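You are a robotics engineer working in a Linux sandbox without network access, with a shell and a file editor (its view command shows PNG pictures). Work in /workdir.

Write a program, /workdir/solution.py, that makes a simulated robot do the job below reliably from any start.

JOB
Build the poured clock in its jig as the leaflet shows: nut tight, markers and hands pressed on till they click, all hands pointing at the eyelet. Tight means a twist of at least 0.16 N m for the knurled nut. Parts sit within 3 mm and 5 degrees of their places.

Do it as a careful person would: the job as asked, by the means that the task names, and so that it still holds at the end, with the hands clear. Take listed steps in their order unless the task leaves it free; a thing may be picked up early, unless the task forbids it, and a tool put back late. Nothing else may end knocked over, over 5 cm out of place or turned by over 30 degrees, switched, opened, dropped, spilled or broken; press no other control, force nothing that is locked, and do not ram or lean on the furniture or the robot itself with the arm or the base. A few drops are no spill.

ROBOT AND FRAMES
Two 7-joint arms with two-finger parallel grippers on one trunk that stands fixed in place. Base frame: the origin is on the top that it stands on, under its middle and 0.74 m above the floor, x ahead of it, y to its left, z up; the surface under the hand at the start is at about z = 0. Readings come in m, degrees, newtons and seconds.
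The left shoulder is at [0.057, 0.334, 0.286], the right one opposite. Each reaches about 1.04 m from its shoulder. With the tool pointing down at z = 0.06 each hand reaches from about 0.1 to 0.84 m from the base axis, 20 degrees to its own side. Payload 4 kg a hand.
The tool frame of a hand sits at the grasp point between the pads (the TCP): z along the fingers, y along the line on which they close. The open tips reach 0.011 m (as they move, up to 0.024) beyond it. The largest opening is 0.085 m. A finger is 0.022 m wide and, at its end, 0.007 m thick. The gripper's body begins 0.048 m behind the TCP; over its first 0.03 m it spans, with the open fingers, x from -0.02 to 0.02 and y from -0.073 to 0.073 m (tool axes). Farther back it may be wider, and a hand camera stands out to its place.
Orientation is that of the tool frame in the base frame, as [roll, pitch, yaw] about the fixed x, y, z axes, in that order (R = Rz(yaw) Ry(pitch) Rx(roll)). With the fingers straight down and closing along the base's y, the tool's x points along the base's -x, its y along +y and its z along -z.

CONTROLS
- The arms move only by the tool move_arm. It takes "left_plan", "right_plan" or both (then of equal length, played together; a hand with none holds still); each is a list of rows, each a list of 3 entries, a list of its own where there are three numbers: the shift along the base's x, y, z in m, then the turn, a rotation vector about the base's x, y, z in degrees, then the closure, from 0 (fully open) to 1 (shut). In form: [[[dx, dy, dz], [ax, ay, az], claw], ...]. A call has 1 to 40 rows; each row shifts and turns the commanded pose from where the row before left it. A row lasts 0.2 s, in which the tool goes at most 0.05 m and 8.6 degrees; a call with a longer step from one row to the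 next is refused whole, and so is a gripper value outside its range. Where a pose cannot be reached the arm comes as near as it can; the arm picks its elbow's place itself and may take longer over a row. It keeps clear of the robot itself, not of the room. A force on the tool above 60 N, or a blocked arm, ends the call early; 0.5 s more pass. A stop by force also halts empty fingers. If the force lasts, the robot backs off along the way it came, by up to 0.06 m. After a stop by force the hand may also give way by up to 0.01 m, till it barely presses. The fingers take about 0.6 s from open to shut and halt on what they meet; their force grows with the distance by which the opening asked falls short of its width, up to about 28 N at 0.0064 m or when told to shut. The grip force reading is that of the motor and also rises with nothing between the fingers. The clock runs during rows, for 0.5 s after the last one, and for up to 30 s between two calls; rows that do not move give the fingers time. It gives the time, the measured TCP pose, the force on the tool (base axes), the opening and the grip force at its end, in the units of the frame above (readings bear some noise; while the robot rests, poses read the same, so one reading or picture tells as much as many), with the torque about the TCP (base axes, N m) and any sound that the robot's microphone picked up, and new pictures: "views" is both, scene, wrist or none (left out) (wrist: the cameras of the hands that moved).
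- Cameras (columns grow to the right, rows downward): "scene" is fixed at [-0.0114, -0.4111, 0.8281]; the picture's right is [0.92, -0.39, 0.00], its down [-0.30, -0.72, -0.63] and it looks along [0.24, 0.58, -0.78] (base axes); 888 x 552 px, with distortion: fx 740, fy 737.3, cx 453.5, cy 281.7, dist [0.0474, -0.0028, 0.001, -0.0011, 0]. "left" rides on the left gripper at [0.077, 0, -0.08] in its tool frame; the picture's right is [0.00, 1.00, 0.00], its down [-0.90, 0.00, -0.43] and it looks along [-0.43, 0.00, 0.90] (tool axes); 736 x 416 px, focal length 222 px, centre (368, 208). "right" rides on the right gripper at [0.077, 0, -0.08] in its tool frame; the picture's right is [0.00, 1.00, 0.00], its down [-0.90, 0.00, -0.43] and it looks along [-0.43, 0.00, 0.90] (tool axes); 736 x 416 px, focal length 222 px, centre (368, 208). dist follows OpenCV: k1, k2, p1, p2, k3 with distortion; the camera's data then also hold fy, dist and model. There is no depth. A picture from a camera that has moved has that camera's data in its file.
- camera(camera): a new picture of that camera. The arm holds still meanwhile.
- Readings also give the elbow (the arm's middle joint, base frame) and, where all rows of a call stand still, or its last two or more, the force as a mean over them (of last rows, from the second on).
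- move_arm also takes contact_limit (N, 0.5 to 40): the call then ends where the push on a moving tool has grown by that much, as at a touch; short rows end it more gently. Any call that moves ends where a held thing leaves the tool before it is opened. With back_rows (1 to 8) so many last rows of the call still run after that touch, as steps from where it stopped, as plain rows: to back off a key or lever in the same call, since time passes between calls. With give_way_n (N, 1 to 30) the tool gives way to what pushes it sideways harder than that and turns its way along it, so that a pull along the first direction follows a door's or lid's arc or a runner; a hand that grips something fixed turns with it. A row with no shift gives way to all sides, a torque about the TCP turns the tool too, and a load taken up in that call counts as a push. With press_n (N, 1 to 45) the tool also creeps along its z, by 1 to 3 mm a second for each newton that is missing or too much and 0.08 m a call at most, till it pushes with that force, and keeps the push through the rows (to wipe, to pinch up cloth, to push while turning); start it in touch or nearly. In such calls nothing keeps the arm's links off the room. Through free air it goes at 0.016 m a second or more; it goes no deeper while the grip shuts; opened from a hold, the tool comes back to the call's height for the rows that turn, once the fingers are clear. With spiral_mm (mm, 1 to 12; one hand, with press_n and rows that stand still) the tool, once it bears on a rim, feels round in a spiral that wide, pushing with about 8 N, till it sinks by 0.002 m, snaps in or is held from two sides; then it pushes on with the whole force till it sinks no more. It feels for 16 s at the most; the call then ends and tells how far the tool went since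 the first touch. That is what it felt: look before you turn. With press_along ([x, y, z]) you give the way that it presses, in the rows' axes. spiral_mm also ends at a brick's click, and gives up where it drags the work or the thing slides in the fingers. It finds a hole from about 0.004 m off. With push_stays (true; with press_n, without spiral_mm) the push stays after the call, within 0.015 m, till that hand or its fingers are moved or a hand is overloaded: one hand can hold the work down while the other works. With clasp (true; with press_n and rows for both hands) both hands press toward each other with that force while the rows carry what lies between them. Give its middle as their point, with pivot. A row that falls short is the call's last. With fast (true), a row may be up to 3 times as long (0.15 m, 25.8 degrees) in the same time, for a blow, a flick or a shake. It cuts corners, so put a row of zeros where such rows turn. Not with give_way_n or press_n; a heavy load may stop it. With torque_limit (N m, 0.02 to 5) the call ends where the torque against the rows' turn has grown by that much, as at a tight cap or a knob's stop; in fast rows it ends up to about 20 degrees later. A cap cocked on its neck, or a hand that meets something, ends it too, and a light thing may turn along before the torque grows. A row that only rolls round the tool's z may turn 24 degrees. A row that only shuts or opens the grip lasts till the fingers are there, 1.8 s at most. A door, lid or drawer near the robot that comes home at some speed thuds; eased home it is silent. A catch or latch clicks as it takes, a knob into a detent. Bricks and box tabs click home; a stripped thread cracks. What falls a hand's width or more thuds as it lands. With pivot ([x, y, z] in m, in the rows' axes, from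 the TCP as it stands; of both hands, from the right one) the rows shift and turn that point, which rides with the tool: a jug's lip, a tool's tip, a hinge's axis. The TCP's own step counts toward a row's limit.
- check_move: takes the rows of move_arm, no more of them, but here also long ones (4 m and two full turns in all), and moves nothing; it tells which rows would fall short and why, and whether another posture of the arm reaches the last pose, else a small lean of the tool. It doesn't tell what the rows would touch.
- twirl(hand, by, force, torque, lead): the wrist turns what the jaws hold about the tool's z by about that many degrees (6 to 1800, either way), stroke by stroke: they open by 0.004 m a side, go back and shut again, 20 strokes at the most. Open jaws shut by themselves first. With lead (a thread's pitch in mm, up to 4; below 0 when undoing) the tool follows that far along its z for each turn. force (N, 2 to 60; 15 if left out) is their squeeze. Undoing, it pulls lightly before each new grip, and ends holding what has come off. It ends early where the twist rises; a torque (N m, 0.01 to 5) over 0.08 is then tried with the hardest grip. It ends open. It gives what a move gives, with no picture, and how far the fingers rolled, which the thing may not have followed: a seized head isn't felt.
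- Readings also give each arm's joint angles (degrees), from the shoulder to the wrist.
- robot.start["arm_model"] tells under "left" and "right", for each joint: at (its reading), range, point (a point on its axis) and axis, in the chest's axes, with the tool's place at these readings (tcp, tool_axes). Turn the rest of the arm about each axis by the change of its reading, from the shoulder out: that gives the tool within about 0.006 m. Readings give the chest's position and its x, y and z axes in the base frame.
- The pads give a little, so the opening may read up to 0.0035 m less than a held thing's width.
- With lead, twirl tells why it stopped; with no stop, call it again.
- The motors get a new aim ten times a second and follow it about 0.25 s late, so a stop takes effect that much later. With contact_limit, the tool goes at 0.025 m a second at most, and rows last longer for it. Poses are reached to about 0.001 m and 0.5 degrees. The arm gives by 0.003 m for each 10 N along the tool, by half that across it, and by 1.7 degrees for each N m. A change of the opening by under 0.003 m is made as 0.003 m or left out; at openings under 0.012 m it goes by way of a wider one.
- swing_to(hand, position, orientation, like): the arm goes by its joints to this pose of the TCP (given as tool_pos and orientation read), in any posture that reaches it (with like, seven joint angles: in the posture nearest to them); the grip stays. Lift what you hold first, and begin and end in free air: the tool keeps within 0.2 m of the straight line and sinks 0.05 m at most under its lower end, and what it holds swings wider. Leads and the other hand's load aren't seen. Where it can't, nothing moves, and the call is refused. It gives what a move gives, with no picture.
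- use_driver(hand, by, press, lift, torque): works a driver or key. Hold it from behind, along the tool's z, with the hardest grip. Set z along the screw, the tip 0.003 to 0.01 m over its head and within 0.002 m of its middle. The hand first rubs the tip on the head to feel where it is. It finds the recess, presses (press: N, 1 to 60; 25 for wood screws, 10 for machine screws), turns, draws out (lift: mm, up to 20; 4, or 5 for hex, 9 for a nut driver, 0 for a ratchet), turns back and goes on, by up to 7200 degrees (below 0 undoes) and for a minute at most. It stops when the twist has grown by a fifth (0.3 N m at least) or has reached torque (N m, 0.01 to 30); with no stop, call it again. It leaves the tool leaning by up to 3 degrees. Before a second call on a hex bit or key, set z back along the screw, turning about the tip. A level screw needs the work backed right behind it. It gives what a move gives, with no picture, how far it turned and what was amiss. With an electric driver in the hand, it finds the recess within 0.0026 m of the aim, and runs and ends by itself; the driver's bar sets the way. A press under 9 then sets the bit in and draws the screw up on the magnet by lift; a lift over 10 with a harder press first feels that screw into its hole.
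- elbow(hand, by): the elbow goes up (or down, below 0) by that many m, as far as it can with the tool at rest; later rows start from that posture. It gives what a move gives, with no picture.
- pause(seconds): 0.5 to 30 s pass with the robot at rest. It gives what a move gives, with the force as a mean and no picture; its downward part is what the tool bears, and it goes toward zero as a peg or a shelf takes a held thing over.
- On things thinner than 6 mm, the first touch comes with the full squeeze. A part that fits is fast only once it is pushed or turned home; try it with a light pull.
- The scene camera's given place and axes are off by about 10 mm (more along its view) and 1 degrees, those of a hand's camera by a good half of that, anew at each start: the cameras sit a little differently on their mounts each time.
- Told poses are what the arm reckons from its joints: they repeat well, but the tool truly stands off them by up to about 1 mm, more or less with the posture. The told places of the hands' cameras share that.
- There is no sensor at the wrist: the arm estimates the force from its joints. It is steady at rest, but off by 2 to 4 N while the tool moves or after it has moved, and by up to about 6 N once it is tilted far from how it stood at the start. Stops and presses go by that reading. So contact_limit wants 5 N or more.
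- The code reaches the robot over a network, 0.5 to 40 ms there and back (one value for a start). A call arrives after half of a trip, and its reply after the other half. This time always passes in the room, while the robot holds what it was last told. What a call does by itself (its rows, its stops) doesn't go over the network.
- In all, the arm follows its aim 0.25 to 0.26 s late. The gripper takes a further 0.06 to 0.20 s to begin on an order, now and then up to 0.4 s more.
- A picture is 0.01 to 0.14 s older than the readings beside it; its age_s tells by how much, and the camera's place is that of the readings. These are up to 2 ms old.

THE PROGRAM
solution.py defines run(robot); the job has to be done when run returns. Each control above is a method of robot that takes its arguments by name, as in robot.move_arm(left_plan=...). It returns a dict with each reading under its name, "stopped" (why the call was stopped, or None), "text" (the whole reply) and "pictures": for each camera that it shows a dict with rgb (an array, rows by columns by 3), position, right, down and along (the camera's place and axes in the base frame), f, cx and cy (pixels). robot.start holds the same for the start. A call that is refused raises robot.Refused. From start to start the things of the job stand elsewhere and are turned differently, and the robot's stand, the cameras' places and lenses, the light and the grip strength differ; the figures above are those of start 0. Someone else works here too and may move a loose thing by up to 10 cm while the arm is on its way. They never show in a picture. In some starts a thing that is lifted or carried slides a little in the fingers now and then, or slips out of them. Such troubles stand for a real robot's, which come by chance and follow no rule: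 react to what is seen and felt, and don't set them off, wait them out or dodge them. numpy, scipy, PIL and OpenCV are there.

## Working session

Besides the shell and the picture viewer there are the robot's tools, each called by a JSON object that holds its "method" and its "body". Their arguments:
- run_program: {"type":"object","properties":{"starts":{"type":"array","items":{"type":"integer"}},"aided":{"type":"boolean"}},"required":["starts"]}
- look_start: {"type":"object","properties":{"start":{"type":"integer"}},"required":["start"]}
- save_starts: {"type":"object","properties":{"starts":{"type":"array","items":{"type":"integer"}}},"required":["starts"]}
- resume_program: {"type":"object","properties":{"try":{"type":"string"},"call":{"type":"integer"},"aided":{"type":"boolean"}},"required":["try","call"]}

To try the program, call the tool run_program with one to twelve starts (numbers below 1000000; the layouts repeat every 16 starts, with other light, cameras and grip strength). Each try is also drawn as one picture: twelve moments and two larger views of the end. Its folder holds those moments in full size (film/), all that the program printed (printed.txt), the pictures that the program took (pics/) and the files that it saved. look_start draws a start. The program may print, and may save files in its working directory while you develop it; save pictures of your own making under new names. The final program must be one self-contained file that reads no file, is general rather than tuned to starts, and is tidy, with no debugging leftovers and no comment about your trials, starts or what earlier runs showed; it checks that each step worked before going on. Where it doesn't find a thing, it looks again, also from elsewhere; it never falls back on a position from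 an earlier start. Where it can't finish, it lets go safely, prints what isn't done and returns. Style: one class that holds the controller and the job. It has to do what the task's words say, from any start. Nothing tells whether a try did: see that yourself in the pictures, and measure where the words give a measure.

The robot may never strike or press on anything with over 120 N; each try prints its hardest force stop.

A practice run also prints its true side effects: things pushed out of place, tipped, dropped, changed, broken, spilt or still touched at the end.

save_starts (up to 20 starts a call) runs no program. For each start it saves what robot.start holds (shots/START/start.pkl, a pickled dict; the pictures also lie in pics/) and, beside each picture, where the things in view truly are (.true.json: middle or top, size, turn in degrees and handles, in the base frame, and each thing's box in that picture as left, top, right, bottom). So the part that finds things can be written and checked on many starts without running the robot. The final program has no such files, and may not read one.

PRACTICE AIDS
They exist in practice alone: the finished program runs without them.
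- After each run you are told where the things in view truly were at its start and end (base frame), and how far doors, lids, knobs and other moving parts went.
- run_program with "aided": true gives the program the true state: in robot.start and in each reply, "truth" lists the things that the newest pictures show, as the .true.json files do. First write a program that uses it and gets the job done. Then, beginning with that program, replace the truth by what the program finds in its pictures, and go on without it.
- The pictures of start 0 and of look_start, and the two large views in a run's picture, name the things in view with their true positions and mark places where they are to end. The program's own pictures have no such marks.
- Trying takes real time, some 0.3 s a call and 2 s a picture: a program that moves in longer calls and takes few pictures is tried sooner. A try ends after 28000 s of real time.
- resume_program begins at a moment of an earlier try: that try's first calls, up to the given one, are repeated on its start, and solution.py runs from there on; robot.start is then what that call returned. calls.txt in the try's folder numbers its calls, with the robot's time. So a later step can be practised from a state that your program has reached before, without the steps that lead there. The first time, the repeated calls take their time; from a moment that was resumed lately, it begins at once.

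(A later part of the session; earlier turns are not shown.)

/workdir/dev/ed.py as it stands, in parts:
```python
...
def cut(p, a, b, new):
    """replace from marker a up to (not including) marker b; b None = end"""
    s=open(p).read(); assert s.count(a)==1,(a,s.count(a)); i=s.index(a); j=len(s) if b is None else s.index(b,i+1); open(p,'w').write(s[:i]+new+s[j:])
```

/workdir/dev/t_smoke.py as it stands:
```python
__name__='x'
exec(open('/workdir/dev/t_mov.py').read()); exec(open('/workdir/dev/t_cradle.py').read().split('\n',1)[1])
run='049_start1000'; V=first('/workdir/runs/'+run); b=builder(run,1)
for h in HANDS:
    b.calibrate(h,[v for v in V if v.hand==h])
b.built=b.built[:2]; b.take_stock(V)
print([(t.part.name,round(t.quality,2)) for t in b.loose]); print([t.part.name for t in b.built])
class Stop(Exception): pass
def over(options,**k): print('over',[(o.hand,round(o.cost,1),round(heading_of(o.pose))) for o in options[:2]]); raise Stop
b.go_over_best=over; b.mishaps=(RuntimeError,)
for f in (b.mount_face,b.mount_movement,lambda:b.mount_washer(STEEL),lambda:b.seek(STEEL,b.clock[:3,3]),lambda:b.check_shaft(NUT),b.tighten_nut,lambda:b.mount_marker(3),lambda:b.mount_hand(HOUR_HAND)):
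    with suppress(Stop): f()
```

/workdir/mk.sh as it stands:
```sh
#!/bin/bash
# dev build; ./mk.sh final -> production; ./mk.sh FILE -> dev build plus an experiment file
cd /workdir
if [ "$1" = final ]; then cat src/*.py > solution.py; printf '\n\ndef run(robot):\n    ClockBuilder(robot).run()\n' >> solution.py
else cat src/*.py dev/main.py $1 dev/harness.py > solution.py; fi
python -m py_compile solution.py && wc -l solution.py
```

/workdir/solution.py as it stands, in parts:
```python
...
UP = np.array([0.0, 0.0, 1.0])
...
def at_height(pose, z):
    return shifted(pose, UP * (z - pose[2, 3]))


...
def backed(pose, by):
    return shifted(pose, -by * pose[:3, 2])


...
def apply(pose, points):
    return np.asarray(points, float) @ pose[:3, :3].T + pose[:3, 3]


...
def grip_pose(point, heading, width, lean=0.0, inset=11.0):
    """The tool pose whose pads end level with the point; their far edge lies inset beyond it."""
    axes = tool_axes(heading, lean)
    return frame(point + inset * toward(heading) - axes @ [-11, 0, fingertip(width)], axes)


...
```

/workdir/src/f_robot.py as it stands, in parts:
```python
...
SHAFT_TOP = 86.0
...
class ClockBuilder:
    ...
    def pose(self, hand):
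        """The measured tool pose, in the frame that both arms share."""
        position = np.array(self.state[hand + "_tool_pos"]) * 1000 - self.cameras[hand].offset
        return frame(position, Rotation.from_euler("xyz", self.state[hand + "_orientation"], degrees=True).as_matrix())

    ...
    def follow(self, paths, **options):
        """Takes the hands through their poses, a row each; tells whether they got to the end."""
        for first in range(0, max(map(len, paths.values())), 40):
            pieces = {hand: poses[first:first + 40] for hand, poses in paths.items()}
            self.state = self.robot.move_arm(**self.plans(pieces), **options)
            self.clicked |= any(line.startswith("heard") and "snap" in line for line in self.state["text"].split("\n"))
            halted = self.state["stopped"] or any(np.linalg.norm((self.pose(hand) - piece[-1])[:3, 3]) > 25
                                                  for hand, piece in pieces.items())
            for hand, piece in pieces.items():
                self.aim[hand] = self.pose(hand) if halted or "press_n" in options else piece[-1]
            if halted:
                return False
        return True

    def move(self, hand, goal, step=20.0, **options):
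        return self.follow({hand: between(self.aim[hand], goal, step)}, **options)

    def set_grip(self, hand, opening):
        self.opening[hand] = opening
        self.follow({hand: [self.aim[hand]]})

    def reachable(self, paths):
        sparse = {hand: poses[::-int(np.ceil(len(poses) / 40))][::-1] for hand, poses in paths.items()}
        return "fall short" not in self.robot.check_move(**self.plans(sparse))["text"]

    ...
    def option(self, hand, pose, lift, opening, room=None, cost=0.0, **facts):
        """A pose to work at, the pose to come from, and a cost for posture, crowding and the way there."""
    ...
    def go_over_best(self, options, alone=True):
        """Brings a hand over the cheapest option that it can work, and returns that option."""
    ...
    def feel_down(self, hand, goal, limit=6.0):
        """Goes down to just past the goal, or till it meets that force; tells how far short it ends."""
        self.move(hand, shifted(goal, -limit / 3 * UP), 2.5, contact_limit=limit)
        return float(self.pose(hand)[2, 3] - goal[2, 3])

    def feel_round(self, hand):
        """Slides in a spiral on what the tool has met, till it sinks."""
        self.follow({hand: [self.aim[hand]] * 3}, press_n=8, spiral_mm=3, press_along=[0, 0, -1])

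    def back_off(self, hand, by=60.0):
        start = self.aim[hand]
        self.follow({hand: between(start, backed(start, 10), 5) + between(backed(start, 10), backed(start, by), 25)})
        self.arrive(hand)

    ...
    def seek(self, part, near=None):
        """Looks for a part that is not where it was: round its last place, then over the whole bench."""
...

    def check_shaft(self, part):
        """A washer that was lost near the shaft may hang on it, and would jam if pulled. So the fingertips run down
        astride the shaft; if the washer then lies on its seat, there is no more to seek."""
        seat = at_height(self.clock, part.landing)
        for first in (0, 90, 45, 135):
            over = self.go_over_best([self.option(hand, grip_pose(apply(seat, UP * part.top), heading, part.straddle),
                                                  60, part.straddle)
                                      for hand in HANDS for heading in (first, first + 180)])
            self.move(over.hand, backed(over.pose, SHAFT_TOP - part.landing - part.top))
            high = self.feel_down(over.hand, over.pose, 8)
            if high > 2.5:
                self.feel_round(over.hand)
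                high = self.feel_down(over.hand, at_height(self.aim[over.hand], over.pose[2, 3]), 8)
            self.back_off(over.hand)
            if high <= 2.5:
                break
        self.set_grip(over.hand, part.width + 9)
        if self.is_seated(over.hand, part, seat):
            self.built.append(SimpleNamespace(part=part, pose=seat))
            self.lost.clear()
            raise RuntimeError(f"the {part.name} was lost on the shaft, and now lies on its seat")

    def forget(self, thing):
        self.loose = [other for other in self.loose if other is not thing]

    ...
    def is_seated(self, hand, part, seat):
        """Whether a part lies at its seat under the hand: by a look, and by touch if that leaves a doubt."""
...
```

```bash
cd /workdir; python - <<'E'
import sys; sys.path.insert(0,'dev')
from ed import *
cut(F,'    def check_shaft(self, part):','    def forget(self','''    def push_down(self, part, seat):
        """Runs the fingertips down astride the shaft to a washer's seat; returns the hand that got there, if any."""
        top = apply(seat, UP * part.top)
        for first in (0, 90, 45, 135):
            over = self.go_over_best([self.option(hand, grip_pose(top, heading, part.straddle), 60, part.straddle)
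                                      for hand in HANDS for heading in (first, first + 180)])
            self.move(over.hand, backed(over.pose, SHAFT_TOP - top[2]))
            high = self.feel_down(over.hand, over.pose, 8)
            if high > 2.5:
                self.feel_round(over.hand)
                high = self.feel_down(over.hand, at_height(self.aim[over.hand], over.pose[2, 3]), 8)
            self.back_off(over.hand)
            if high <= 2.5:
                self.set_grip(over.hand, part.width + 9)
                return over.hand
        return None

    def check_shaft(self, part):
        """A washer that was lost near the shaft may hang on it, and would jam if pulled. So it is pushed down, and if
        it then lies on its seat there is no more to seek."""
        seat = at_height(self.clock, part.landing)
        hand = self.push_down(part, seat)
        if hand and self.is_seated(hand, part, seat):
            self.built.append(SimpleNamespace(part=part, pose=seat))
            self.lost.clear()
            raise RuntimeError(f"the {part.name} was lost on the shaft and now lies on its seat")

''')
E
./mk.sh dev/x33.py; python dev/t_smoke.py 2>&1 | tail -4; diff src_v9/f_robot.py src/f_robot.py; awk 'length>120' src/*.py | wc -l; python -m pyflakes src/../solution.py 2>&1 | head -5
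```

```text
1875 solution.py
over [('left', np.float64(0.2), 0), ('left', np.float64(0.6), -180)]
over [('left', np.float64(0.6), -157), ('right', np.float64(1.4), -53)]
over [('left', np.float64(0.1), 0), ('right', np.float64(1.5), 0)]
over [('left', np.float64(0.2), 4), ('right', np.float64(1.4), 4)]
5a6
> SHAFT_TOP = 86.0
208a210,213
>     def feel_round(self, hand):
>         """Slides in a spiral on what the tool has met, till it sinks."""
>         self.follow({hand: [self.aim[hand]] * 3}, press_n=8, spiral_mm=3, press_along=[0, 0, -1])
> 
343,345c348,352
<         if near is None or not close_look(near):
<             if near is not None and part.kind == "washer" and apart(near, self.clock[:3, 3]) < 70:
<                 self.check_shaft(part)
---
>         sure = near is not None and close_look(near)
>         if near is not None and part.kind == "washer" and apart(near, self.clock[:3, 3]) < 70 \
>                 and (not sure or apart(place_of(max(seen, key=trust)), self.clock[:3, 3]) < 12):
>             self.check_shaft(part)
>         if not sure:
354a362,378
>     def push_down(self, part, seat):
>         """Runs the fingertips down astride the shaft to a washer's seat; returns the hand that got there, if any."""
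>         top = apply(seat, UP * part.top)
>         for first in (0, 90, 45, 135):
>             over = self.go_over_best([self.option(hand, grip_pose(top, heading, part.straddle), 60, part.straddle)
>                                       for hand in HANDS for heading in (first, first + 180)])
>             self.move(over.hand, backed(over.pose, SHAFT_TOP - top[2]))
>             high = self.feel_down(over.hand, over.pose, 8)
>             if high > 2.5:
>                 self.feel_round(over.hand)
>                 high = self.feel_down(over.hand, at_height(self.aim[over.hand], over.pose[2, 3]), 8)
>             self.back_off(over.hand)
>             if high <= 2.5:
>                 self.set_grip(over.hand, part.width + 9)
>                 return over.hand
>         return None
> 
356c380,381
<         """A washer that was lost near the shaft may have fallen onto its seat; then there is no more to seek."""
---
>         """A washer that was lost near the shaft may hang on it, and would jam if pulled. So it is pushed down, and if
>         it then lies on its seat there is no more to seek."""
358,360c383,384
<         over = self.go_over_best([self.option(hand, grip_pose(seat[:3, 3], heading, part.width), 60, part.width + 9)
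<                                   for hand in HANDS for heading in range(0, 360, 30)])
<         if self.is_seated(over.hand, part, seat):
---
>         hand = self.push_down(part, seat)
>         if hand and self.is_seated(hand, part, seat):
363c387
<             raise RuntimeError(f"the {part.name} fell onto its seat")
---
>             raise RuntimeError(f"the {part.name} was lost on the shaft and now lies on its seat")
569c593
<                 self.follow({hand: [self.aim[hand]] * 3}, press_n=8, spiral_mm=3, press_along=[0, 0, -1])
---
>                 self.feel_round(hand)
623c647
<             self.slip_on(hand, goal, 86 - part.seat, part.landing - part.seat + 3 - min(0, part.tips))
---
>             self.slip_on(hand, goal, SHAFT_TOP - part.seat, part.landing - part.seat + 3 - min(0, part.tips))
769c793
<         self.press_home(hand, self.slip_on(hand, goal, 86 - part.seat, 3.5))
---
>         self.press_home(hand, self.slip_on(hand, goal, SHAFT_TOP - part.seat, 3.5))
0
python3.13: No module named pyflakes
```

```bash
cd /workdir; cp -r src src_v10; ./mk.sh final; ls dev/resume.txt dev/last.txt 2>&1; tail -5 solution.py
```

```text
1728 solution.py
ls: cannot access 'dev/resume.txt': No such file or directory
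ls: cannot access 'dev/last.txt': No such file or directory
                self.park(hand)


def run(robot):
    ClockBuilder(robot).run()
```

{"method": "run_program", "body": {"starts": [1025,1026,1027,1028,1029,1030,1031,1032,1033,1034]}}

```text
start 1025: the program ran to its end; ended at 799 s after 558 calls; force stops 0; side effects: none; picture: runs/059_start1025/film.png
truly, at the start (base frame, m): clock movement middle [0.407, 0.206, 0.027], turned 92.0 degrees; poured clock face middle [0.244, 0.195, 0.048], turned -71.0 degrees; rubber washer middle [0.411, -0.21, 0.018], turned -62.0 degrees; steel washer middle [0.435, -0.256, 0.017], turned -62.0 degrees; large hour marker middle [0.164, -0.228, 0.008], turned 53.0 degrees; small hour marker middle [0.18, -0.031, 0.008], turned 12.0 degrees; small hour marker middle [0.318, -0.269, 0.016], turned -90.0 degrees; small hour marker middle [0.467, -0.103, 0.008], turned 142.0 degrees; small hour marker middle [0.142, -0.144, 0.008], turned -131.0 degrees; large hour marker middle [0.28, -0.269, 0.016], turned -90.0 degrees; small hour marker middle [0.304, -0.336, 0.008], turned 15.0 degrees; small hour marker middle [0.191, -0.147, 0.008], turned -128.0 degrees; large hour marker middle [0.189, -0.084, 0.008], turned 138.0 degrees; small hour marker middle [0.242, -0.269, 0.016], turned -90.0 degrees; knurled nut middle [0.46, -0.301, 0.02], turned -62.0 degrees; hour hand middle [0.453, 0.06, 0.017], turned -90.0 degrees
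truly, at the end (base frame, m): poured clock face middle [0.315, -0.05, 0.05], turned -91.0 degrees; steel washer middle [0.316, -0.05, 0.054], turned -63.0 degrees; large hour marker middle [0.241, -0.048, 0.055], turned 52.0 degrees; small hour marker middle [0.379, -0.088, 0.055], turned 11.0 degrees; large hour marker middle [0.317, 0.024, 0.055], turned -139.0 degrees; small hour marker middle [0.277, -0.113, 0.055], turned 141.0 degrees; large hour marker middle [0.314, -0.124, 0.055], turned -92.0 degrees; small hour marker middle [0.38, -0.014, 0.055], turned -6.0 degrees; small hour marker middle [0.351, -0.114, 0.055], turned -128.0 degrees; large hour marker middle [0.389, -0.051, 0.055], turned 117.0 degrees; small hour marker middle [0.279, 0.015, 0.055], turned -92.0 degrees; small hour marker middle [0.353, 0.014, 0.055], turned 157.0 degrees; knurled nut middle [0.316, -0.05, 0.058], turned -86.0 degrees; hour hand middle [0.336, -0.05, 0.068], turned -91.0 degrees; minute hand middle [0.345, -0.051, 0.074], turned -91.0 degrees; second hand middle [0.35, -0.051, 0.082], turned -91.0 degrees
The clock is built.

start 1026: the program ran to its end; ended at 814 s after 575 calls; force stops 0; side effects: none; picture: runs/059_start1026/film.png
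truly, at the start (base frame, m): clock movement middle [0.474, 0.228, 0.027], turned 110.0 degrees; poured clock face middle [0.278, 0.18, 0.048], turned -108.0 degrees; rubber washer middle [0.447, -0.118, 0.018], turned -67.0 degrees; steel washer middle [0.468, -0.166, 0.017], turned -67.0 degrees; large hour marker middle [0.176, -0.075, 0.008], turned 35.0 degrees; small hour marker middle [0.309, -0.101, 0.008], turned -50.0 degrees; small hour marker middle [0.317, -0.182, 0.016], turned -12.0 degrees; large hour marker middle [0.12, -0.209, 0.008], turned -168.0 degrees; small hour marker middle [0.373, -0.104, 0.008], turned -59.0 degrees; small hour marker middle [0.161, -0.119, 0.008], turned 95.0 degrees; large hour marker middle [0.28, -0.219, 0.016], turned -90.0 degrees; small hour marker middle [0.374, -0.198, 0.008], turned 5.0 degrees; small hour marker middle [0.28, -0.143, 0.016], turned -90.0 degrees; large hour marker middle [0.362, -0.152, 0.008], turned -85.0 degrees; small hour marker middle [0.242, -0.219, 0.016], turned -90.0 degrees; small hour marker middle [0.28, -0.257, 0.016], turned -90.0 degrees
truly, at the end (base frame, m): poured clock face middle [0.315, 0.0, 0.05], turned -90.0 degrees; steel washer middle [0.315, 0.0, 0.054], turned -68.0 degrees; large hour marker middle [0.389, 0.0, 0.055], turned 16.0 degrees; small hour marker middle [0.278, -0.064, 0.055], turned 42.0 degrees; small hour marker middle [0.25, -0.037, 0.055], turned -11.0 degrees; large hour marker middle [0.315, 0.074, 0.055], turned -167.0 degrees; small hour marker middle [0.379, -0.037, 0.055], turned -60.0 degrees; small hour marker middle [0.251, 0.037, 0.055], turned 96.0 degrees; large hour marker middle [0.241, 0.0, 0.055], turned -90.0 degrees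; small hour marker middle [0.278, 0.064, 0.055], turned 7.0 degrees; small hour marker middle [0.352, -0.064, 0.055], turned -110.0 degrees; large hour marker middle [0.315, -0.074, 0.055], turned -85.0 degrees; small hour marker middle [0.352, 0.064, 0.055], turned -91.0 degrees; small hour marker middle [0.379, 0.037, 0.055], turned -90.0 degrees; knurled nut middle [0.315, 0.0, 0.058], turned -88.0 degrees; hour hand middle [0.336, 0.0, 0.068], turned -90.0 degrees
The clock is built.

start 1027: the program ran to its end; ended at 659 s after 592 calls; force stops 0; side effects: none; picture: runs/059_start1027/film.png
truly, at the start (base frame, m): clock movement middle [0.445, 0.237, 0.027], turned -35.0 degrees; poured clock face middle [0.232, 0.176, 0.048], turned -63.0 degrees; rubber washer middle [0.468, -0.167, 0.018], turned -88.0 degrees; steel washer middle [0.469, -0.219, 0.017], turned -88.0 degrees; large hour marker middle [0.161, -0.116, 0.008], turned 178.0 degrees; small hour marker middle [0.28, -0.231, 0.016], turned -90.0 degrees; small hour marker middle [0.473, -0.098, 0.008], turned 170.0 degrees; large hour marker middle [0.133, -0.296, 0.008], turned 93.0 degrees; small hour marker middle [0.375, -0.195, 0.008], turned -123.0 degrees; small hour marker middle [0.162, -0.156, 0.008], turned -151.0 degrees; large hour marker middle [0.28, -0.269, 0.016], turned -90.0 degrees; small hour marker middle [0.277, -0.365, 0.006], turned 180.0 degrees; large hour marker middle [0.318, -0.231, 0.016], turned -90.0 degrees; small hour marker middle [0.242, -0.269, 0.016], turned -90.0 degrees; small hour marker middle [0.367, -0.277, 0.008], turned 87.0 degrees; knurled nut middle [0.471, -0.271, 0.02], turned -88.0 degrees
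truly, at the end (base frame, m): clock movement middle [0.314, -0.05, 0.055], turned 0.0 degrees; poured clock face middle [0.315, -0.05, 0.05], turned -89.0 degrees; steel washer middle [0.314, -0.051, 0.054], turned -87.0 degrees; large hour marker middle [0.389, -0.049, 0.055], turned 174.0 degrees; small hour marker middle [0.281, -0.231, 0.016], turned -91.0 degrees; small hour marker middle [0.473, -0.098, 0.008], turned 170.0 degrees; large hour marker middle [0.133, -0.296, 0.008], turned 93.0 degrees; small hour marker middle [0.375, -0.195, 0.008], turned -123.0 degrees; small hour marker middle [0.162, -0.156, 0.008], turned -151.0 degrees; large hour marker middle [0.241, -0.051, 0.055], turned -89.0 degrees; small hour marker middle [0.277, -0.365, 0.006], turned 180.0 degrees; small hour marker middle [0.124, -0.132, 0.008], turned -101.0 degrees; large hour marker middle [0.316, -0.124, 0.055], turned -90.0 degrees; small hour marker middle [0.243, -0.269, 0.016], turned -91.0 degrees; small hour marker middle [0.367, -0.277, 0.008], turned 87.0 degrees; knurled nut middle [0.314, -0.05, 0.058], turned -126.0 degrees
Trying again: the large marker left the fingers.
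Trying again: a place is out of reach.
Trying again: a place is out of reach.
Trying again: a place is out of reach.
Trying again: a place is out of reach.
Trying again: a place is out of reach.
Trying again: a place is out of reach.
Trying again: a place is out of reach.
Trying again: a place is out of reach.
Trying again: a place is out of reach.
Trying again: a place is out of reach.
Trying again: a place is out of reach.
Gave up: a place is out of reach. Not done: marker 9, marker 1, marker 2, marker 4, marker 5, marker 7, marker 8, marker 10, marker 11, hour hand, pointing the hour hand, minute hand, pointing the minute hand, second hand, pointing the second hand.

start 1028: the program ran to its end; ended at 827 s after 575 calls; force stops 0; side effects: none; picture: runs/059_start1028/film.png
truly, at the start (base frame, m): clock movement middle [0.362, 0.389, 0.027], turned -57.0 degrees; poured clock face middle [0.33, 0.231, 0.048], turned -84.0 degrees; rubber washer middle [0.475, -0.075, 0.018], turned -94.0 degrees; steel washer middle [0.471, -0.127, 0.017], turned -94.0 degrees; large hour marker middle [0.149, 0.032, 0.008], turned 49.0 degrees; small hour marker middle [0.323, -0.168, 0.016], turned -91.0 degrees; large hour marker middle [0.285, -0.205, 0.016], turned -10.0 degrees; small hour marker middle [0.325, -0.092, 0.016], turned -91.0 degrees; small hour marker middle [0.085, -0.049, 0.008], turned 19.0 degrees; large hour marker middle [0.135, -0.098, 0.008], turned 171.0 degrees; small hour marker middle [0.323, -0.206, 0.016], turned -91.0 degrees; small hour marker middle [0.283, -0.042, 0.008], turned -109.0 degrees; large hour marker middle [0.324, -0.13, 0.016], turned -91.0 degrees; small hour marker middle [0.182, -0.054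, 0.008], turned 60.0 degrees; small hour marker middle [0.182, -0.165, 0.008], turned -128.0 degrees; knurled nut middle [0.468, -0.179, 0.02], turned -94.0 degrees
truly, at the end (base frame, m): clock movement middle [0.315, 0.05, 0.055], turned 0.0 degrees; poured clock face middle [0.315, 0.05, 0.05], turned -90.0 degrees; steel washer middle [0.315, 0.051, 0.054], turned -94.0 degrees; large hour marker middle [0.389, 0.05, 0.055], turned 47.0 degrees; small hour marker middle [0.251, 0.088, 0.055], turned -97.0 degrees; small hour marker middle [0.251, 0.014, 0.055], turned -111.0 degrees; large hour marker middle [0.315, 0.124, 0.055], turned -10.0 degrees; small hour marker middle [0.379, 0.013, 0.055], turned -91.0 degrees; small hour marker middle [0.278, 0.115, 0.055], turned 19.0 degrees; large hour marker middle [0.241, 0.051, 0.055], turned 172.0 degrees; small hour marker middle [0.379, 0.087, 0.055], turned -91.0 degrees; small hour marker middle [0.352, -0.014, 0.055], turned 175.0 degrees; large hour marker middle [0.315, -0.024, 0.055], turned -91.0 degrees; small hour marker middle [0.278, -0.014, 0.055], turned 60.0 degrees; small hour marker middle [0.352, 0.114, 0.055], turned 155.0 degrees; knurled nut middle [0.315, 0.05, 0.058], turned -123.0 degrees
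Trying again: the fingers missed the small marker.
The clock is built.

start 1029: the program ran to its end; ended at 1056 s after 755 calls; force stops 0; side effects: none; picture: runs/059_start1029/film.png
truly, at the start (base frame, m): clock movement middle [0.44, 0.138, 0.027], turned -103.0 degrees; poured clock face middle [0.197, 0.152, 0.048], turned -65.0 degrees; rubber washer middle [0.415, -0.185, 0.018], turned -75.0 degrees; steel washer middle [0.428, -0.235, 0.017], turned -75.0 degrees; large hour marker middle [0.242, -0.193, 0.016], turned -90.0 degrees; small hour marker middle [0.322, -0.143, 0.008], turned 12.0 degrees; small hour marker middle [0.318, -0.269, 0.016], turned -90.0 degrees; large hour marker middle [0.242, -0.307, 0.016], turned -90.0 degrees; small hour marker middle [0.275, -0.156, 0.008], turned 78.0 degrees; small hour marker middle [0.184, -0.037, 0.008], turned -37.0 degrees; large hour marker middle [0.355, -0.163, 0.008], turned 116.0 degrees; small hour marker middle [0.384, -0.299, 0.006], turned -93.0 degrees; large hour marker middle [0.318, -0.231, 0.016], turned -90.0 degrees; small hour marker middle [0.242, -0.269, 0.016], turned -90.0 degrees; small hour marker middle [0.28, -0.307, 0.016], turned -90.0 degrees; knurled nut middle [0.441, -0.286, 0.02], turned -75.0 degrees
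truly, at the end (base frame, m): poured clock face middle [0.315, -0.049, 0.05], turned -91.0 degrees; steel washer middle [0.315, -0.049, 0.054], turned -78.0 degrees; large hour marker middle [0.313, -0.123, 0.055], turned -91.0 degrees; small hour marker middle [0.277, -0.112, 0.055], turned 12.0 degrees; small hour marker middle [0.251, -0.011, 0.055], turned -92.0 degrees; large hour marker middle [0.316, 0.025, 0.055], turned -90.0 degrees; small hour marker middle [0.378, -0.087, 0.055], turned 77.0 degrees; small hour marker middle [0.351, -0.113, 0.055], turned -38.0 degrees; large hour marker middle [0.389, -0.05, 0.055], turned 134.0 degrees; small hour marker middle [0.353, 0.015, 0.055], turned 173.0 degrees; small hour marker middle [0.25, -0.085, 0.055], turned 4.0 degrees; large hour marker middle [0.241, -0.048, 0.055], turned -91.0 degrees; small hour marker middle [0.279, 0.016, 0.055], turned -91.0 degrees; small hour marker middle [0.379, -0.013, 0.055], turned -88.0 degrees; knurled nut middle [0.315, -0.049, 0.058], turned -100.0 degrees; hour hand middle [0.336, -0.05, 0.068], turned -91.0 degrees
Trying again: the rubber washer does not sit right.
Trying again: the fingers missed the rubber washer.
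Trying again: the rubber washer was lost on the shaft and now lies on its seat.
Trying again: the fingers missed the small marker.
Trying again: no good grip on the small marker.
The clock is built.

start 1030: the program ran to its end; ended at 1009 s after 741 calls; force stops 0; side effects: none; picture: runs/059_start1030/film.png
truly, at the start (base frame, m): clock movement middle [0.486, 0.124, 0.027], turned 28.0 degrees; poured clock face middle [0.241, 0.031, 0.048], turned -54.0 degrees; rubber washer middle [0.39, -0.347, 0.018], turned -57.0 degrees; steel washer middle [0.418, -0.39, 0.017], turned -57.0 degrees; large hour marker middle [0.158, -0.258, 0.008], turned 138.0 degrees; small hour marker middle [0.195, -0.365, 0.008], turned -88.0 degrees; small hour marker middle [0.318, -0.419, 0.016], turned -90.0 degrees; large hour marker middle [0.149, -0.487, 0.008], turned 38.0 degrees; small hour marker middle [0.242, -0.293, 0.008], turned 129.0 degrees; small hour marker middle [0.132, -0.425, 0.008], turned 172.0 degrees; large hour marker middle [0.139, -0.337, 0.008], turned -48.0 degrees; small hour marker middle [0.318, -0.457, 0.016], turned -90.0 degrees; small hour marker middle [0.198, -0.276, 0.008], turned 117.0 degrees; large hour marker middle [0.318, -0.381, 0.016], turned -90.0 degrees; small hour marker middle [0.242, -0.419, 0.016], turned -90.0 degrees; small hour marker middle [0.28, -0.457, 0.016], turned -90.0 degrees
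truly, at the end (base frame, m): clock movement middle [0.315, -0.2, 0.055], turned 0.0 degrees; poured clock face middle [0.315, -0.2, 0.05], turned -90.0 degrees; steel washer middle [0.315, -0.2, 0.054], turned -85.0 degrees; large hour marker middle [0.389, -0.199, 0.055], turned 118.0 degrees; small hour marker middle [0.278, -0.264, 0.055], turned -87.0 degrees; small hour marker middle [0.251, -0.237, 0.055], turned -90.0 degrees; large hour marker middle [0.314, -0.126, 0.055], turned 99.0 degrees; small hour marker middle [0.379, -0.236, 0.055], turned 129.0 degrees; small hour marker middle [0.379, -0.162, 0.055], turned 154.0 degrees; large hour marker middle [0.241, -0.2, 0.055], turned -26.0 degrees; small hour marker middle [0.277, -0.136, 0.055], turned -90.0 degrees; small hour marker middle [0.352, -0.264, 0.055], turned 118.0 degrees; large hour marker middle [0.315, -0.274, 0.055], turned -90.0 degrees; small hour marker middle [0.251, -0.163, 0.055], turned -109.0 degrees; small hour marker middle [0.351, -0.135, 0.055], turned -90.0 degrees; knurled nut middle [0.315, -0.2, 0.058], turned -58.0 degrees
The clock is built.

start 1031: the program ran to its end; ended at 902 s after 613 calls; force stops 0; side effects: none; picture: runs/059_start1031/film.png
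truly, at the start (base frame, m): clock movement middle [0.506, 0.306, 0.027], turned -66.0 degrees; poured clock face middle [0.245, 0.224, 0.048], turned -86.0 degrees; rubber washer middle [0.454, -0.163, 0.018], turned -88.0 degrees; steel washer middle [0.456, -0.215, 0.017], turned -88.0 degrees; large hour marker middle [0.211, -0.131, 0.008], turned -90.0 degrees; small hour marker middle [0.164, -0.074, 0.008], turned -75.0 degrees; small hour marker middle [0.318, -0.219, 0.016], turned -90.0 degrees; large hour marker middle [0.242, -0.257, 0.016], turned -90.0 degrees; small hour marker middle [0.379, -0.093, 0.008], turned -173.0 degrees; small hour marker middle [0.242, -0.181, 0.016], turned -90.0 degrees; large hour marker middle [0.28, -0.219, 0.016], turned -90.0 degrees; small hour marker middle [0.318, -0.257, 0.016], turned -90.0 degrees; small hour marker middle [0.306, -0.095, 0.008], turned 7.0 degrees; large hour marker middle [0.35, -0.161, 0.008], turned 87.0 degrees; small hour marker middle [0.242, -0.219, 0.016], turned -90.0 degrees; knurled nut middle [0.458, -0.267, 0.02], turned -88.0 degrees
truly, at the end (base frame, m): poured clock face middle [0.315, 0.0, 0.05], turned -90.0 degrees; steel washer middle [0.315, 0.0, 0.054], turned -87.0 degrees; large hour marker middle [0.389, 0.0, 0.055], turned -34.0 degrees; small hour marker middle [0.278, -0.064, 0.055], turned -75.0 degrees; large hour marker middle [0.315, 0.074, 0.055], turned -90.0 degrees; small hour marker middle [0.379, -0.037, 0.055], turned -173.0 degrees; small hour marker middle [0.251, -0.037, 0.055], turned -89.0 degrees; large hour marker middle [0.241, 0.0, 0.055], turned -90.0 degrees; small hour marker middle [0.352, 0.064, 0.055], turned -90.0 degrees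; small hour marker middle [0.352, -0.064, 0.055], turned -13.0 degrees; large hour marker middle [0.315, -0.074, 0.055], turned 114.0 degrees; small hour marker middle [0.278, 0.064, 0.055], turned -90.0 degrees; small hour marker middle [0.379, 0.037, 0.055], turned -57.0 degrees; knurled nut middle [0.315, 0.001, 0.058], turned -118.0 degrees; hour hand middle [0.336, 0.0, 0.068], turned -91.0 degrees; minute hand middle [0.344, 0.0, 0.074], turned -91.0 degrees
The clock is built.

start 1032: the program ran to its end; ended at 973 s after 640 calls; force stops 0; side effects: none; picture: runs/059_start1032/film.png
truly, at the start (base frame, m): clock movement middle [0.489, 0.139, 0.027], turned 41.0 degrees; poured clock face middle [0.301, 0.261, 0.048], turned -119.0 degrees; rubber washer middle [0.443, -0.119, 0.018], turned -70.0 degrees; steel washer middle [0.461, -0.168, 0.017], turned -70.0 degrees; small hour marker middle [0.323, -0.203, 0.016], turned -87.0 degrees; large hour marker middle [0.156, -0.332, 0.008], turned 148.0 degrees; small hour marker middle [0.32, -0.127, 0.016], turned -87.0 degrees; small hour marker middle [0.282, -0.166, 0.016], turned -93.0 degrees; small hour marker middle [0.375, -0.265, 0.008], turned -64.0 degrees; small hour marker middle [0.17, -0.074, 0.008], turned 70.0 degrees; large hour marker middle [0.368, -0.162, 0.008], turned 146.0 degrees; small hour marker middle [0.243, -0.305, 0.007], turned 156.0 degrees; knurled nut middle [0.479, -0.217, 0.02], turned -70.0 degrees; hour hand middle [0.451, 0.054, 0.017], turned -85.0 degrees; minute hand middle [0.463, 0.009, 0.017], turned -85.0 degrees; second hand middle [0.472, -0.036, 0.018], turned -85.0 degrees
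truly, at the end (base frame, m): clock movement middle [0.315, 0.001, 0.055], turned 0.0 degrees; poured clock face middle [0.315, 0.0, 0.05], turned -90.0 degrees; steel washer middle [0.314, 0.0, 0.054], turned -70.0 degrees; large hour marker middle [0.316, -0.074, 0.055], turned 79.0 degrees; small hour marker middle [0.251, 0.037, 0.055], turned -80.0 degrees; small hour marker middle [0.251, -0.037, 0.055], turned -43.0 degrees; large hour marker middle [0.314, 0.074, 0.055], turned 147.0 degrees; small hour marker middle [0.379, -0.036, 0.055], turned -87.0 degrees; small hour marker middle [0.279, -0.064, 0.055], turned -93.0 degrees; large hour marker middle [0.241, 0.0, 0.055], turned 142.0 degrees; small hour marker middle [0.278, 0.064, 0.055], turned -64.0 degrees; small hour marker middle [0.353, -0.064, 0.055], turned 70.0 degrees; large hour marker middle [0.389, 0.001, 0.055], turned -107.0 degrees; small hour marker middle [0.379, 0.038, 0.055], turned 61.0 degrees; small hour marker middle [0.352, 0.065, 0.055], turned -167.0 degrees; knurled nut middle [0.315, 0.001, 0.058], turned -103.0 degrees
The clock is built.

start 1033: the program ran to its end; ended at 788 s after 563 calls; force stops 0; side effects: none; picture: runs/059_start1033/film.png
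truly, at the start (base frame, m): clock movement middle [0.444, 0.202, 0.027], turned -91.0 degrees; poured clock face middle [0.256, 0.246, 0.048], turned -121.0 degrees; rubber washer middle [0.429, -0.135, 0.018], turned -72.0 degrees; steel washer middle [0.444, -0.185, 0.017], turned -72.0 degrees; small hour marker middle [0.318, -0.219, 0.016], turned -90.0 degrees; large hour marker middle [0.249, -0.305, 0.008], turned -113.0 degrees; small hour marker middle [0.263, -0.103, 0.008], turned 162.0 degrees; small hour marker middle [0.201, -0.142, 0.008], turned 5.0 degrees; large hour marker middle [0.147, -0.189, 0.008], turned -40.0 degrees; small hour marker middle [0.318, -0.257, 0.016], turned -90.0 degrees; small hour marker middle [0.17, -0.112, 0.008], turned 74.0 degrees; large hour marker middle [0.318, -0.181, 0.016], turned -90.0 degrees; small hour marker middle [0.242, -0.219, 0.016], turned -90.0 degrees; small hour marker middle [0.31, -0.289, 0.008], turned 26.0 degrees; knurled nut middle [0.46, -0.234, 0.02], turned -72.0 degrees; hour hand middle [0.459, 0.079, 0.017], turned -86.0 degrees
truly, at the end (base frame, m): poured clock face middle [0.315, 0.001, 0.05], turned -90.0 degrees; steel washer middle [0.315, 0.001, 0.054], turned -73.0 degrees; large hour marker middle [0.314, -0.073, 0.055], turned -101.0 degrees; small hour marker middle [0.25, -0.036, 0.055], turned -81.0 degrees; small hour marker middle [0.251, 0.038, 0.055], turned -91.0 degrees; large hour marker middle [0.315, 0.075, 0.055], turned 123.0 degrees; small hour marker middle [0.379, -0.037, 0.055], turned -177.0 degrees; small hour marker middle [0.351, -0.064, 0.055], turned 4.0 degrees; large hour marker middle [0.241, 0.001, 0.055], turned -42.0 degrees; small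 hour marker middle [0.352, 0.065, 0.055], turned -91.0 degrees; small hour marker middle [0.277, -0.063, 0.055], turned 74.0 degrees; large hour marker middle [0.389, 0.0, 0.055], turned -90.0 degrees; small hour marker middle [0.278, 0.065, 0.055], turned -95.0 degrees; small hour marker middle [0.379, 0.037, 0.055], turned 26.0 degrees; knurled nut middle [0.315, 0.001, 0.058], turned -104.0 degrees; hour hand middle [0.336, 0.001, 0.068], turned -90.0 degrees
Trying again: the fingers missed the small marker.
The clock is built.

start 1034: the program ran to its end; ended at 946 s after 635 calls; force stops 0; side effects: none; picture: runs/059_start1034/film.png
truly, at the start (base frame, m): clock movement middle [0.427, 0.268, 0.027], turned -77.0 degrees; poured clock face middle [0.265, 0.149, 0.048], turned -81.0 degrees; rubber washer middle [0.468, -0.209, 0.018], turned -85.0 degrees; steel washer middle [0.472, -0.261, 0.017], turned -85.0 degrees; large hour marker middle [0.189, -0.035, 0.008], turned 173.0 degrees; small hour marker middle [0.407, -0.186, 0.008], turned 26.0 degrees; small hour marker middle [0.439, -0.147, 0.008], turned -94.0 degrees; small hour marker middle [0.242, -0.231, 0.016], turned -90.0 degrees; large hour marker middle [0.143, -0.161, 0.008], turned -8.0 degrees; small hour marker middle [0.411, -0.303, 0.008], turned -106.0 degrees; small hour marker middle [0.316, -0.144, 0.008], turned 64.0 degrees; large hour marker middle [0.318, -0.231, 0.016], turned -90.0 degrees; small hour marker middle [0.282, -0.368, 0.006], turned 0.0 degrees; knurled nut middle [0.477, -0.313, 0.02], turned -85.0 degrees; hour hand middle [0.461, 0.07, 0.017], turned -92.0 degrees; minute hand middle [0.468, 0.023, 0.017], turned -92.0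 degrees
truly, at the end (base frame, m): poured clock face middle [0.316, -0.05, 0.05], turned -91.0 degrees; steel washer middle [0.315, -0.05, 0.054], turned -85.0 degrees; large hour marker middle [0.39, -0.051, 0.055], turned 173.0 degrees; small hour marker middle [0.252, -0.012, 0.055], turned -82.0 degrees; small hour marker middle [0.278, -0.114, 0.055], turned 8.0 degrees; large hour marker middle [0.316, 0.024, 0.055], turned -98.0 degrees; small hour marker middle [0.352, -0.114, 0.055], turned -95.0 degrees; small hour marker middle [0.251, -0.086, 0.055], turned -91.0 degrees; large hour marker middle [0.242, -0.049, 0.055], turned -7.0 degrees; small hour marker middle [0.279, 0.015, 0.055], turned -126.0 degrees; small hour marker middle [0.379, -0.087, 0.055], turned 82.0 degrees; large hour marker middle [0.315, -0.124, 0.055], turned -89.0 degrees; small hour marker middle [0.353, 0.014, 0.055], turned 70.0 degrees; small hour marker middle [0.38, -0.013, 0.055], turned -52.0 degrees; knurled nut middle [0.315, -0.05, 0.058], turned -112.0 degrees; hour hand middle [0.336, -0.05, 0.068], turned -89.0 degrees
The clock is built.
```

```bash
cd /workdir
awk '{print $1,$2,$4}' runs/059_start1027/calls.txt | sed -n '330,592p' | tr '\n' ';' | sed 's/check_move/ck/g; s/move_arm/mv/g; s/camera/CAM/g' | cut -c1-4200; ls runs/059_start1027/pics | grep png | tail -30 | tr '\n' ' '
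```

```text
330 492.7 mv;331 492.8 ck;332 494.8 mv;333 496.1 mv;334 496.2 ck;335 498.1 mv;336 498.1 CAM;337 498.1 ck;338 500.8 mv;339 500.8 CAM;340 500.8 ck;341 503.7 mv;342 503.7 CAM;343 503.8 ck;344 506.7 mv;345 506.7 CAM;346 531.5 ck;347 536.4 mv;348 536.4 CAM;349 538.9 mv;350 540.8 mv;351 541.9 mv;352 543.0 mv;353 543.0 ck;354 546.3 mv;355 546.3 CAM;356 547.5 mv;357 548.9 mv;358 550.8 mv;359 551.9 mv;360 552.8 mv;361 554.1 mv;362 554.1 ck;363 554.1 ck;364 554.2 ck;365 554.2 ck;366 554.2 ck;367 554.2 ck;368 555.3 mv;369 559.1 swing_to;370 559.1 ck;371 559.1 ck;372 559.8 mv;373 561.2 swing_to;374 561.2 ck;375 561.2 ck;376 561.9 mv;377 563.3 swing_to;378 563.3 ck;379 563.3 ck;380 564.2 mv;381 565.5 mv;382 565.5 ck;383 565.6 ck;384 565.6 ck;385 565.6 ck;386 565.6 ck;387 565.6 ck;388 566.5 mv;389 568.2 swing_to;390 568.2 ck;391 568.2 ck;392 568.9 mv;393 570.3 swing_to;394 570.3 ck;395 570.3 ck;396 571.0 mv;397 572.4 swing_to;398 572.4 ck;399 572.4 ck;400 573.7 mv;401 573.7 ck;402 573.8 ck;403 573.8 ck;404 573.8 ck;405 573.8 ck;406 573.8 ck;407 574.5 mv;408 576.2 swing_to;409 576.2 ck;410 576.2 ck;411 576.9 mv;412 578.3 swing_to;413 578.3 ck;414 578.3 ck;415 579.0 mv;416 580.4 swing_to;417 580.4 ck;418 580.4 ck;419 581.7 mv;420 581.7 ck;421 581.8 ck;422 581.8 ck;423 581.8 ck;424 581.8 ck;425 581.8 ck;426 582.5 mv;427 584.2 swing_to;428 584.2 ck;429 584.2 ck;430 585.0 mv;431 586.3 swing_to;432 586.3 ck;433 586.3 ck;434 587.0 mv;435 588.5 swing_to;436 588.5 ck;437 588.6 ck;438 589.9 mv;439 589.9 ck;440 589.9 ck;441 589.9 ck;442 590.0 ck;443 590.0 ck;444 590.0 ck;445 590.7 mv;446 592.4 swing_to;447 592.4 ck;448 592.4 ck;449 593.1 mv;450 594.5 swing_to;451 594.5 ck;452 594.5 ck;453 595.2 mv;454 596.6 swing_to;455 596.6 ck;456 596.6 ck;457 597.9 mv;458 598.0 ck;459 598.0 ck;460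 598.0 ck;461 598.0 ck;462 598.0 ck;463 598.0 ck;464 598.8 mv;465 600.4 swing_to;466 600.5 ck;467 600.5 ck;468 601.2 mv;469 602.5 swing_to;470 602.5 ck;471 602.6 ck;472 603.3 mv;473 604.6 swing_to;474 604.6 ck;475 604.7 ck;476 606.0 mv;477 606.0 ck;478 606.0 ck;479 606.0 ck;480 606.0 ck;481 606.1 ck;482 606.1 ck;483 606.8 mv;484 608.5 swing_to;485 608.5 ck;486 608.5 ck;487 609.2 mv;488 610.6 swing_to;489 610.6 ck;490 610.6 ck;491 611.3 mv;492 612.7 swing_to;493 612.7 ck;494 612.7 ck;495 614.0 mv;496 614.0 ck;497 614.1 ck;498 614.1 ck;499 614.1 ck;500 614.1 ck;501 614.1 ck;502 614.8 mv;503 616.5 swing_to;504 616.5 ck;505 616.5 ck;506 617.2 mv;507 618.6 swing_to;508 618.6 ck;509 618.6 ck;510 619.3 mv;511 620.7 swing_to;512 620.7 ck;513 620.7 ck;514 622.0 mv;515 622.1 ck;516 622.1 ck;517 622.1 ck;518 622.1 ck;519 622.1 ck;520 622.2 ck;521 622.9 mv;522 624.6 swing_to;523 624.6 ck;524 624.6 ck;525 625.3 mv;526 626.6 swing_to;527 626.7 ck;528 626.7 ck;529 627.4 mv;530 628.7 swing_to;531 628.7 ck;532 628.8 ck;533 630.1 mv;534 630.1 ck;535 630.1 ck;536 630.1 ck;537 630.1 ck;538 630.2 ck;539 630.2 ck;540 630.9 mv;541 632.6 swing_to;542 632.6 ck;543 632.6 ck;544 633.3 mv;545 634.7 swing_to;546 634.7 ck;547 634.7 ck;548 635.4 mv;549 636.9 swing_to;550 636.9 ck;551 636.9 ck;552 638.2 mv;553 638.3 ck;554 638.3 ck;555 638.3 ck;556 638.3 ck;557 638.4 ck;558 638.4 ck;559 639.1 mv;560 640.8 swing_to;561 640.8 ck;562 640.8 ck;563 641.5 mv;564 642.9 swing_to;565 642.9 ck;566 642.9 ck;567 643.6 mv;568 644.9 swing_to;569 644.9 ck;570 645.0 ck;571 646.3 mv;572 646.3 ck;573 646.3 ck;574 646.3 ck;575 646.4 ck;576 646.4 ck;577 646.4 ck;578 647.1 mv;579 648.8 swing_to;580 648.8 ck;581 648.8 ck;582 649.5 mv;583 650.9 swing_to;584 650.9 ck;585 650.9 ck;586 651.6 mv;587 653.0 swing_to;588 653.0 ck;589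 653.0 ck;590 654.3 mv;591 654.3 ck;592 659.2 mv;
099_left.png 103_left.png 111_left.png 117_left.png 120_left.png 128_left.png 134_left.png 141_left.png 142_right.png 150_left.png 151_right.png 155_left.png 156_right.png 162_right.png 170_right.png 175_right.png 178_right.png 186_right.png 192_right.png 324_left.png 331_left.png 347_left.png 354_left.png 364_left.png 374_left.png 377_left.png 380_left.png 383_left.png 387_left.png 394_left.png 
```

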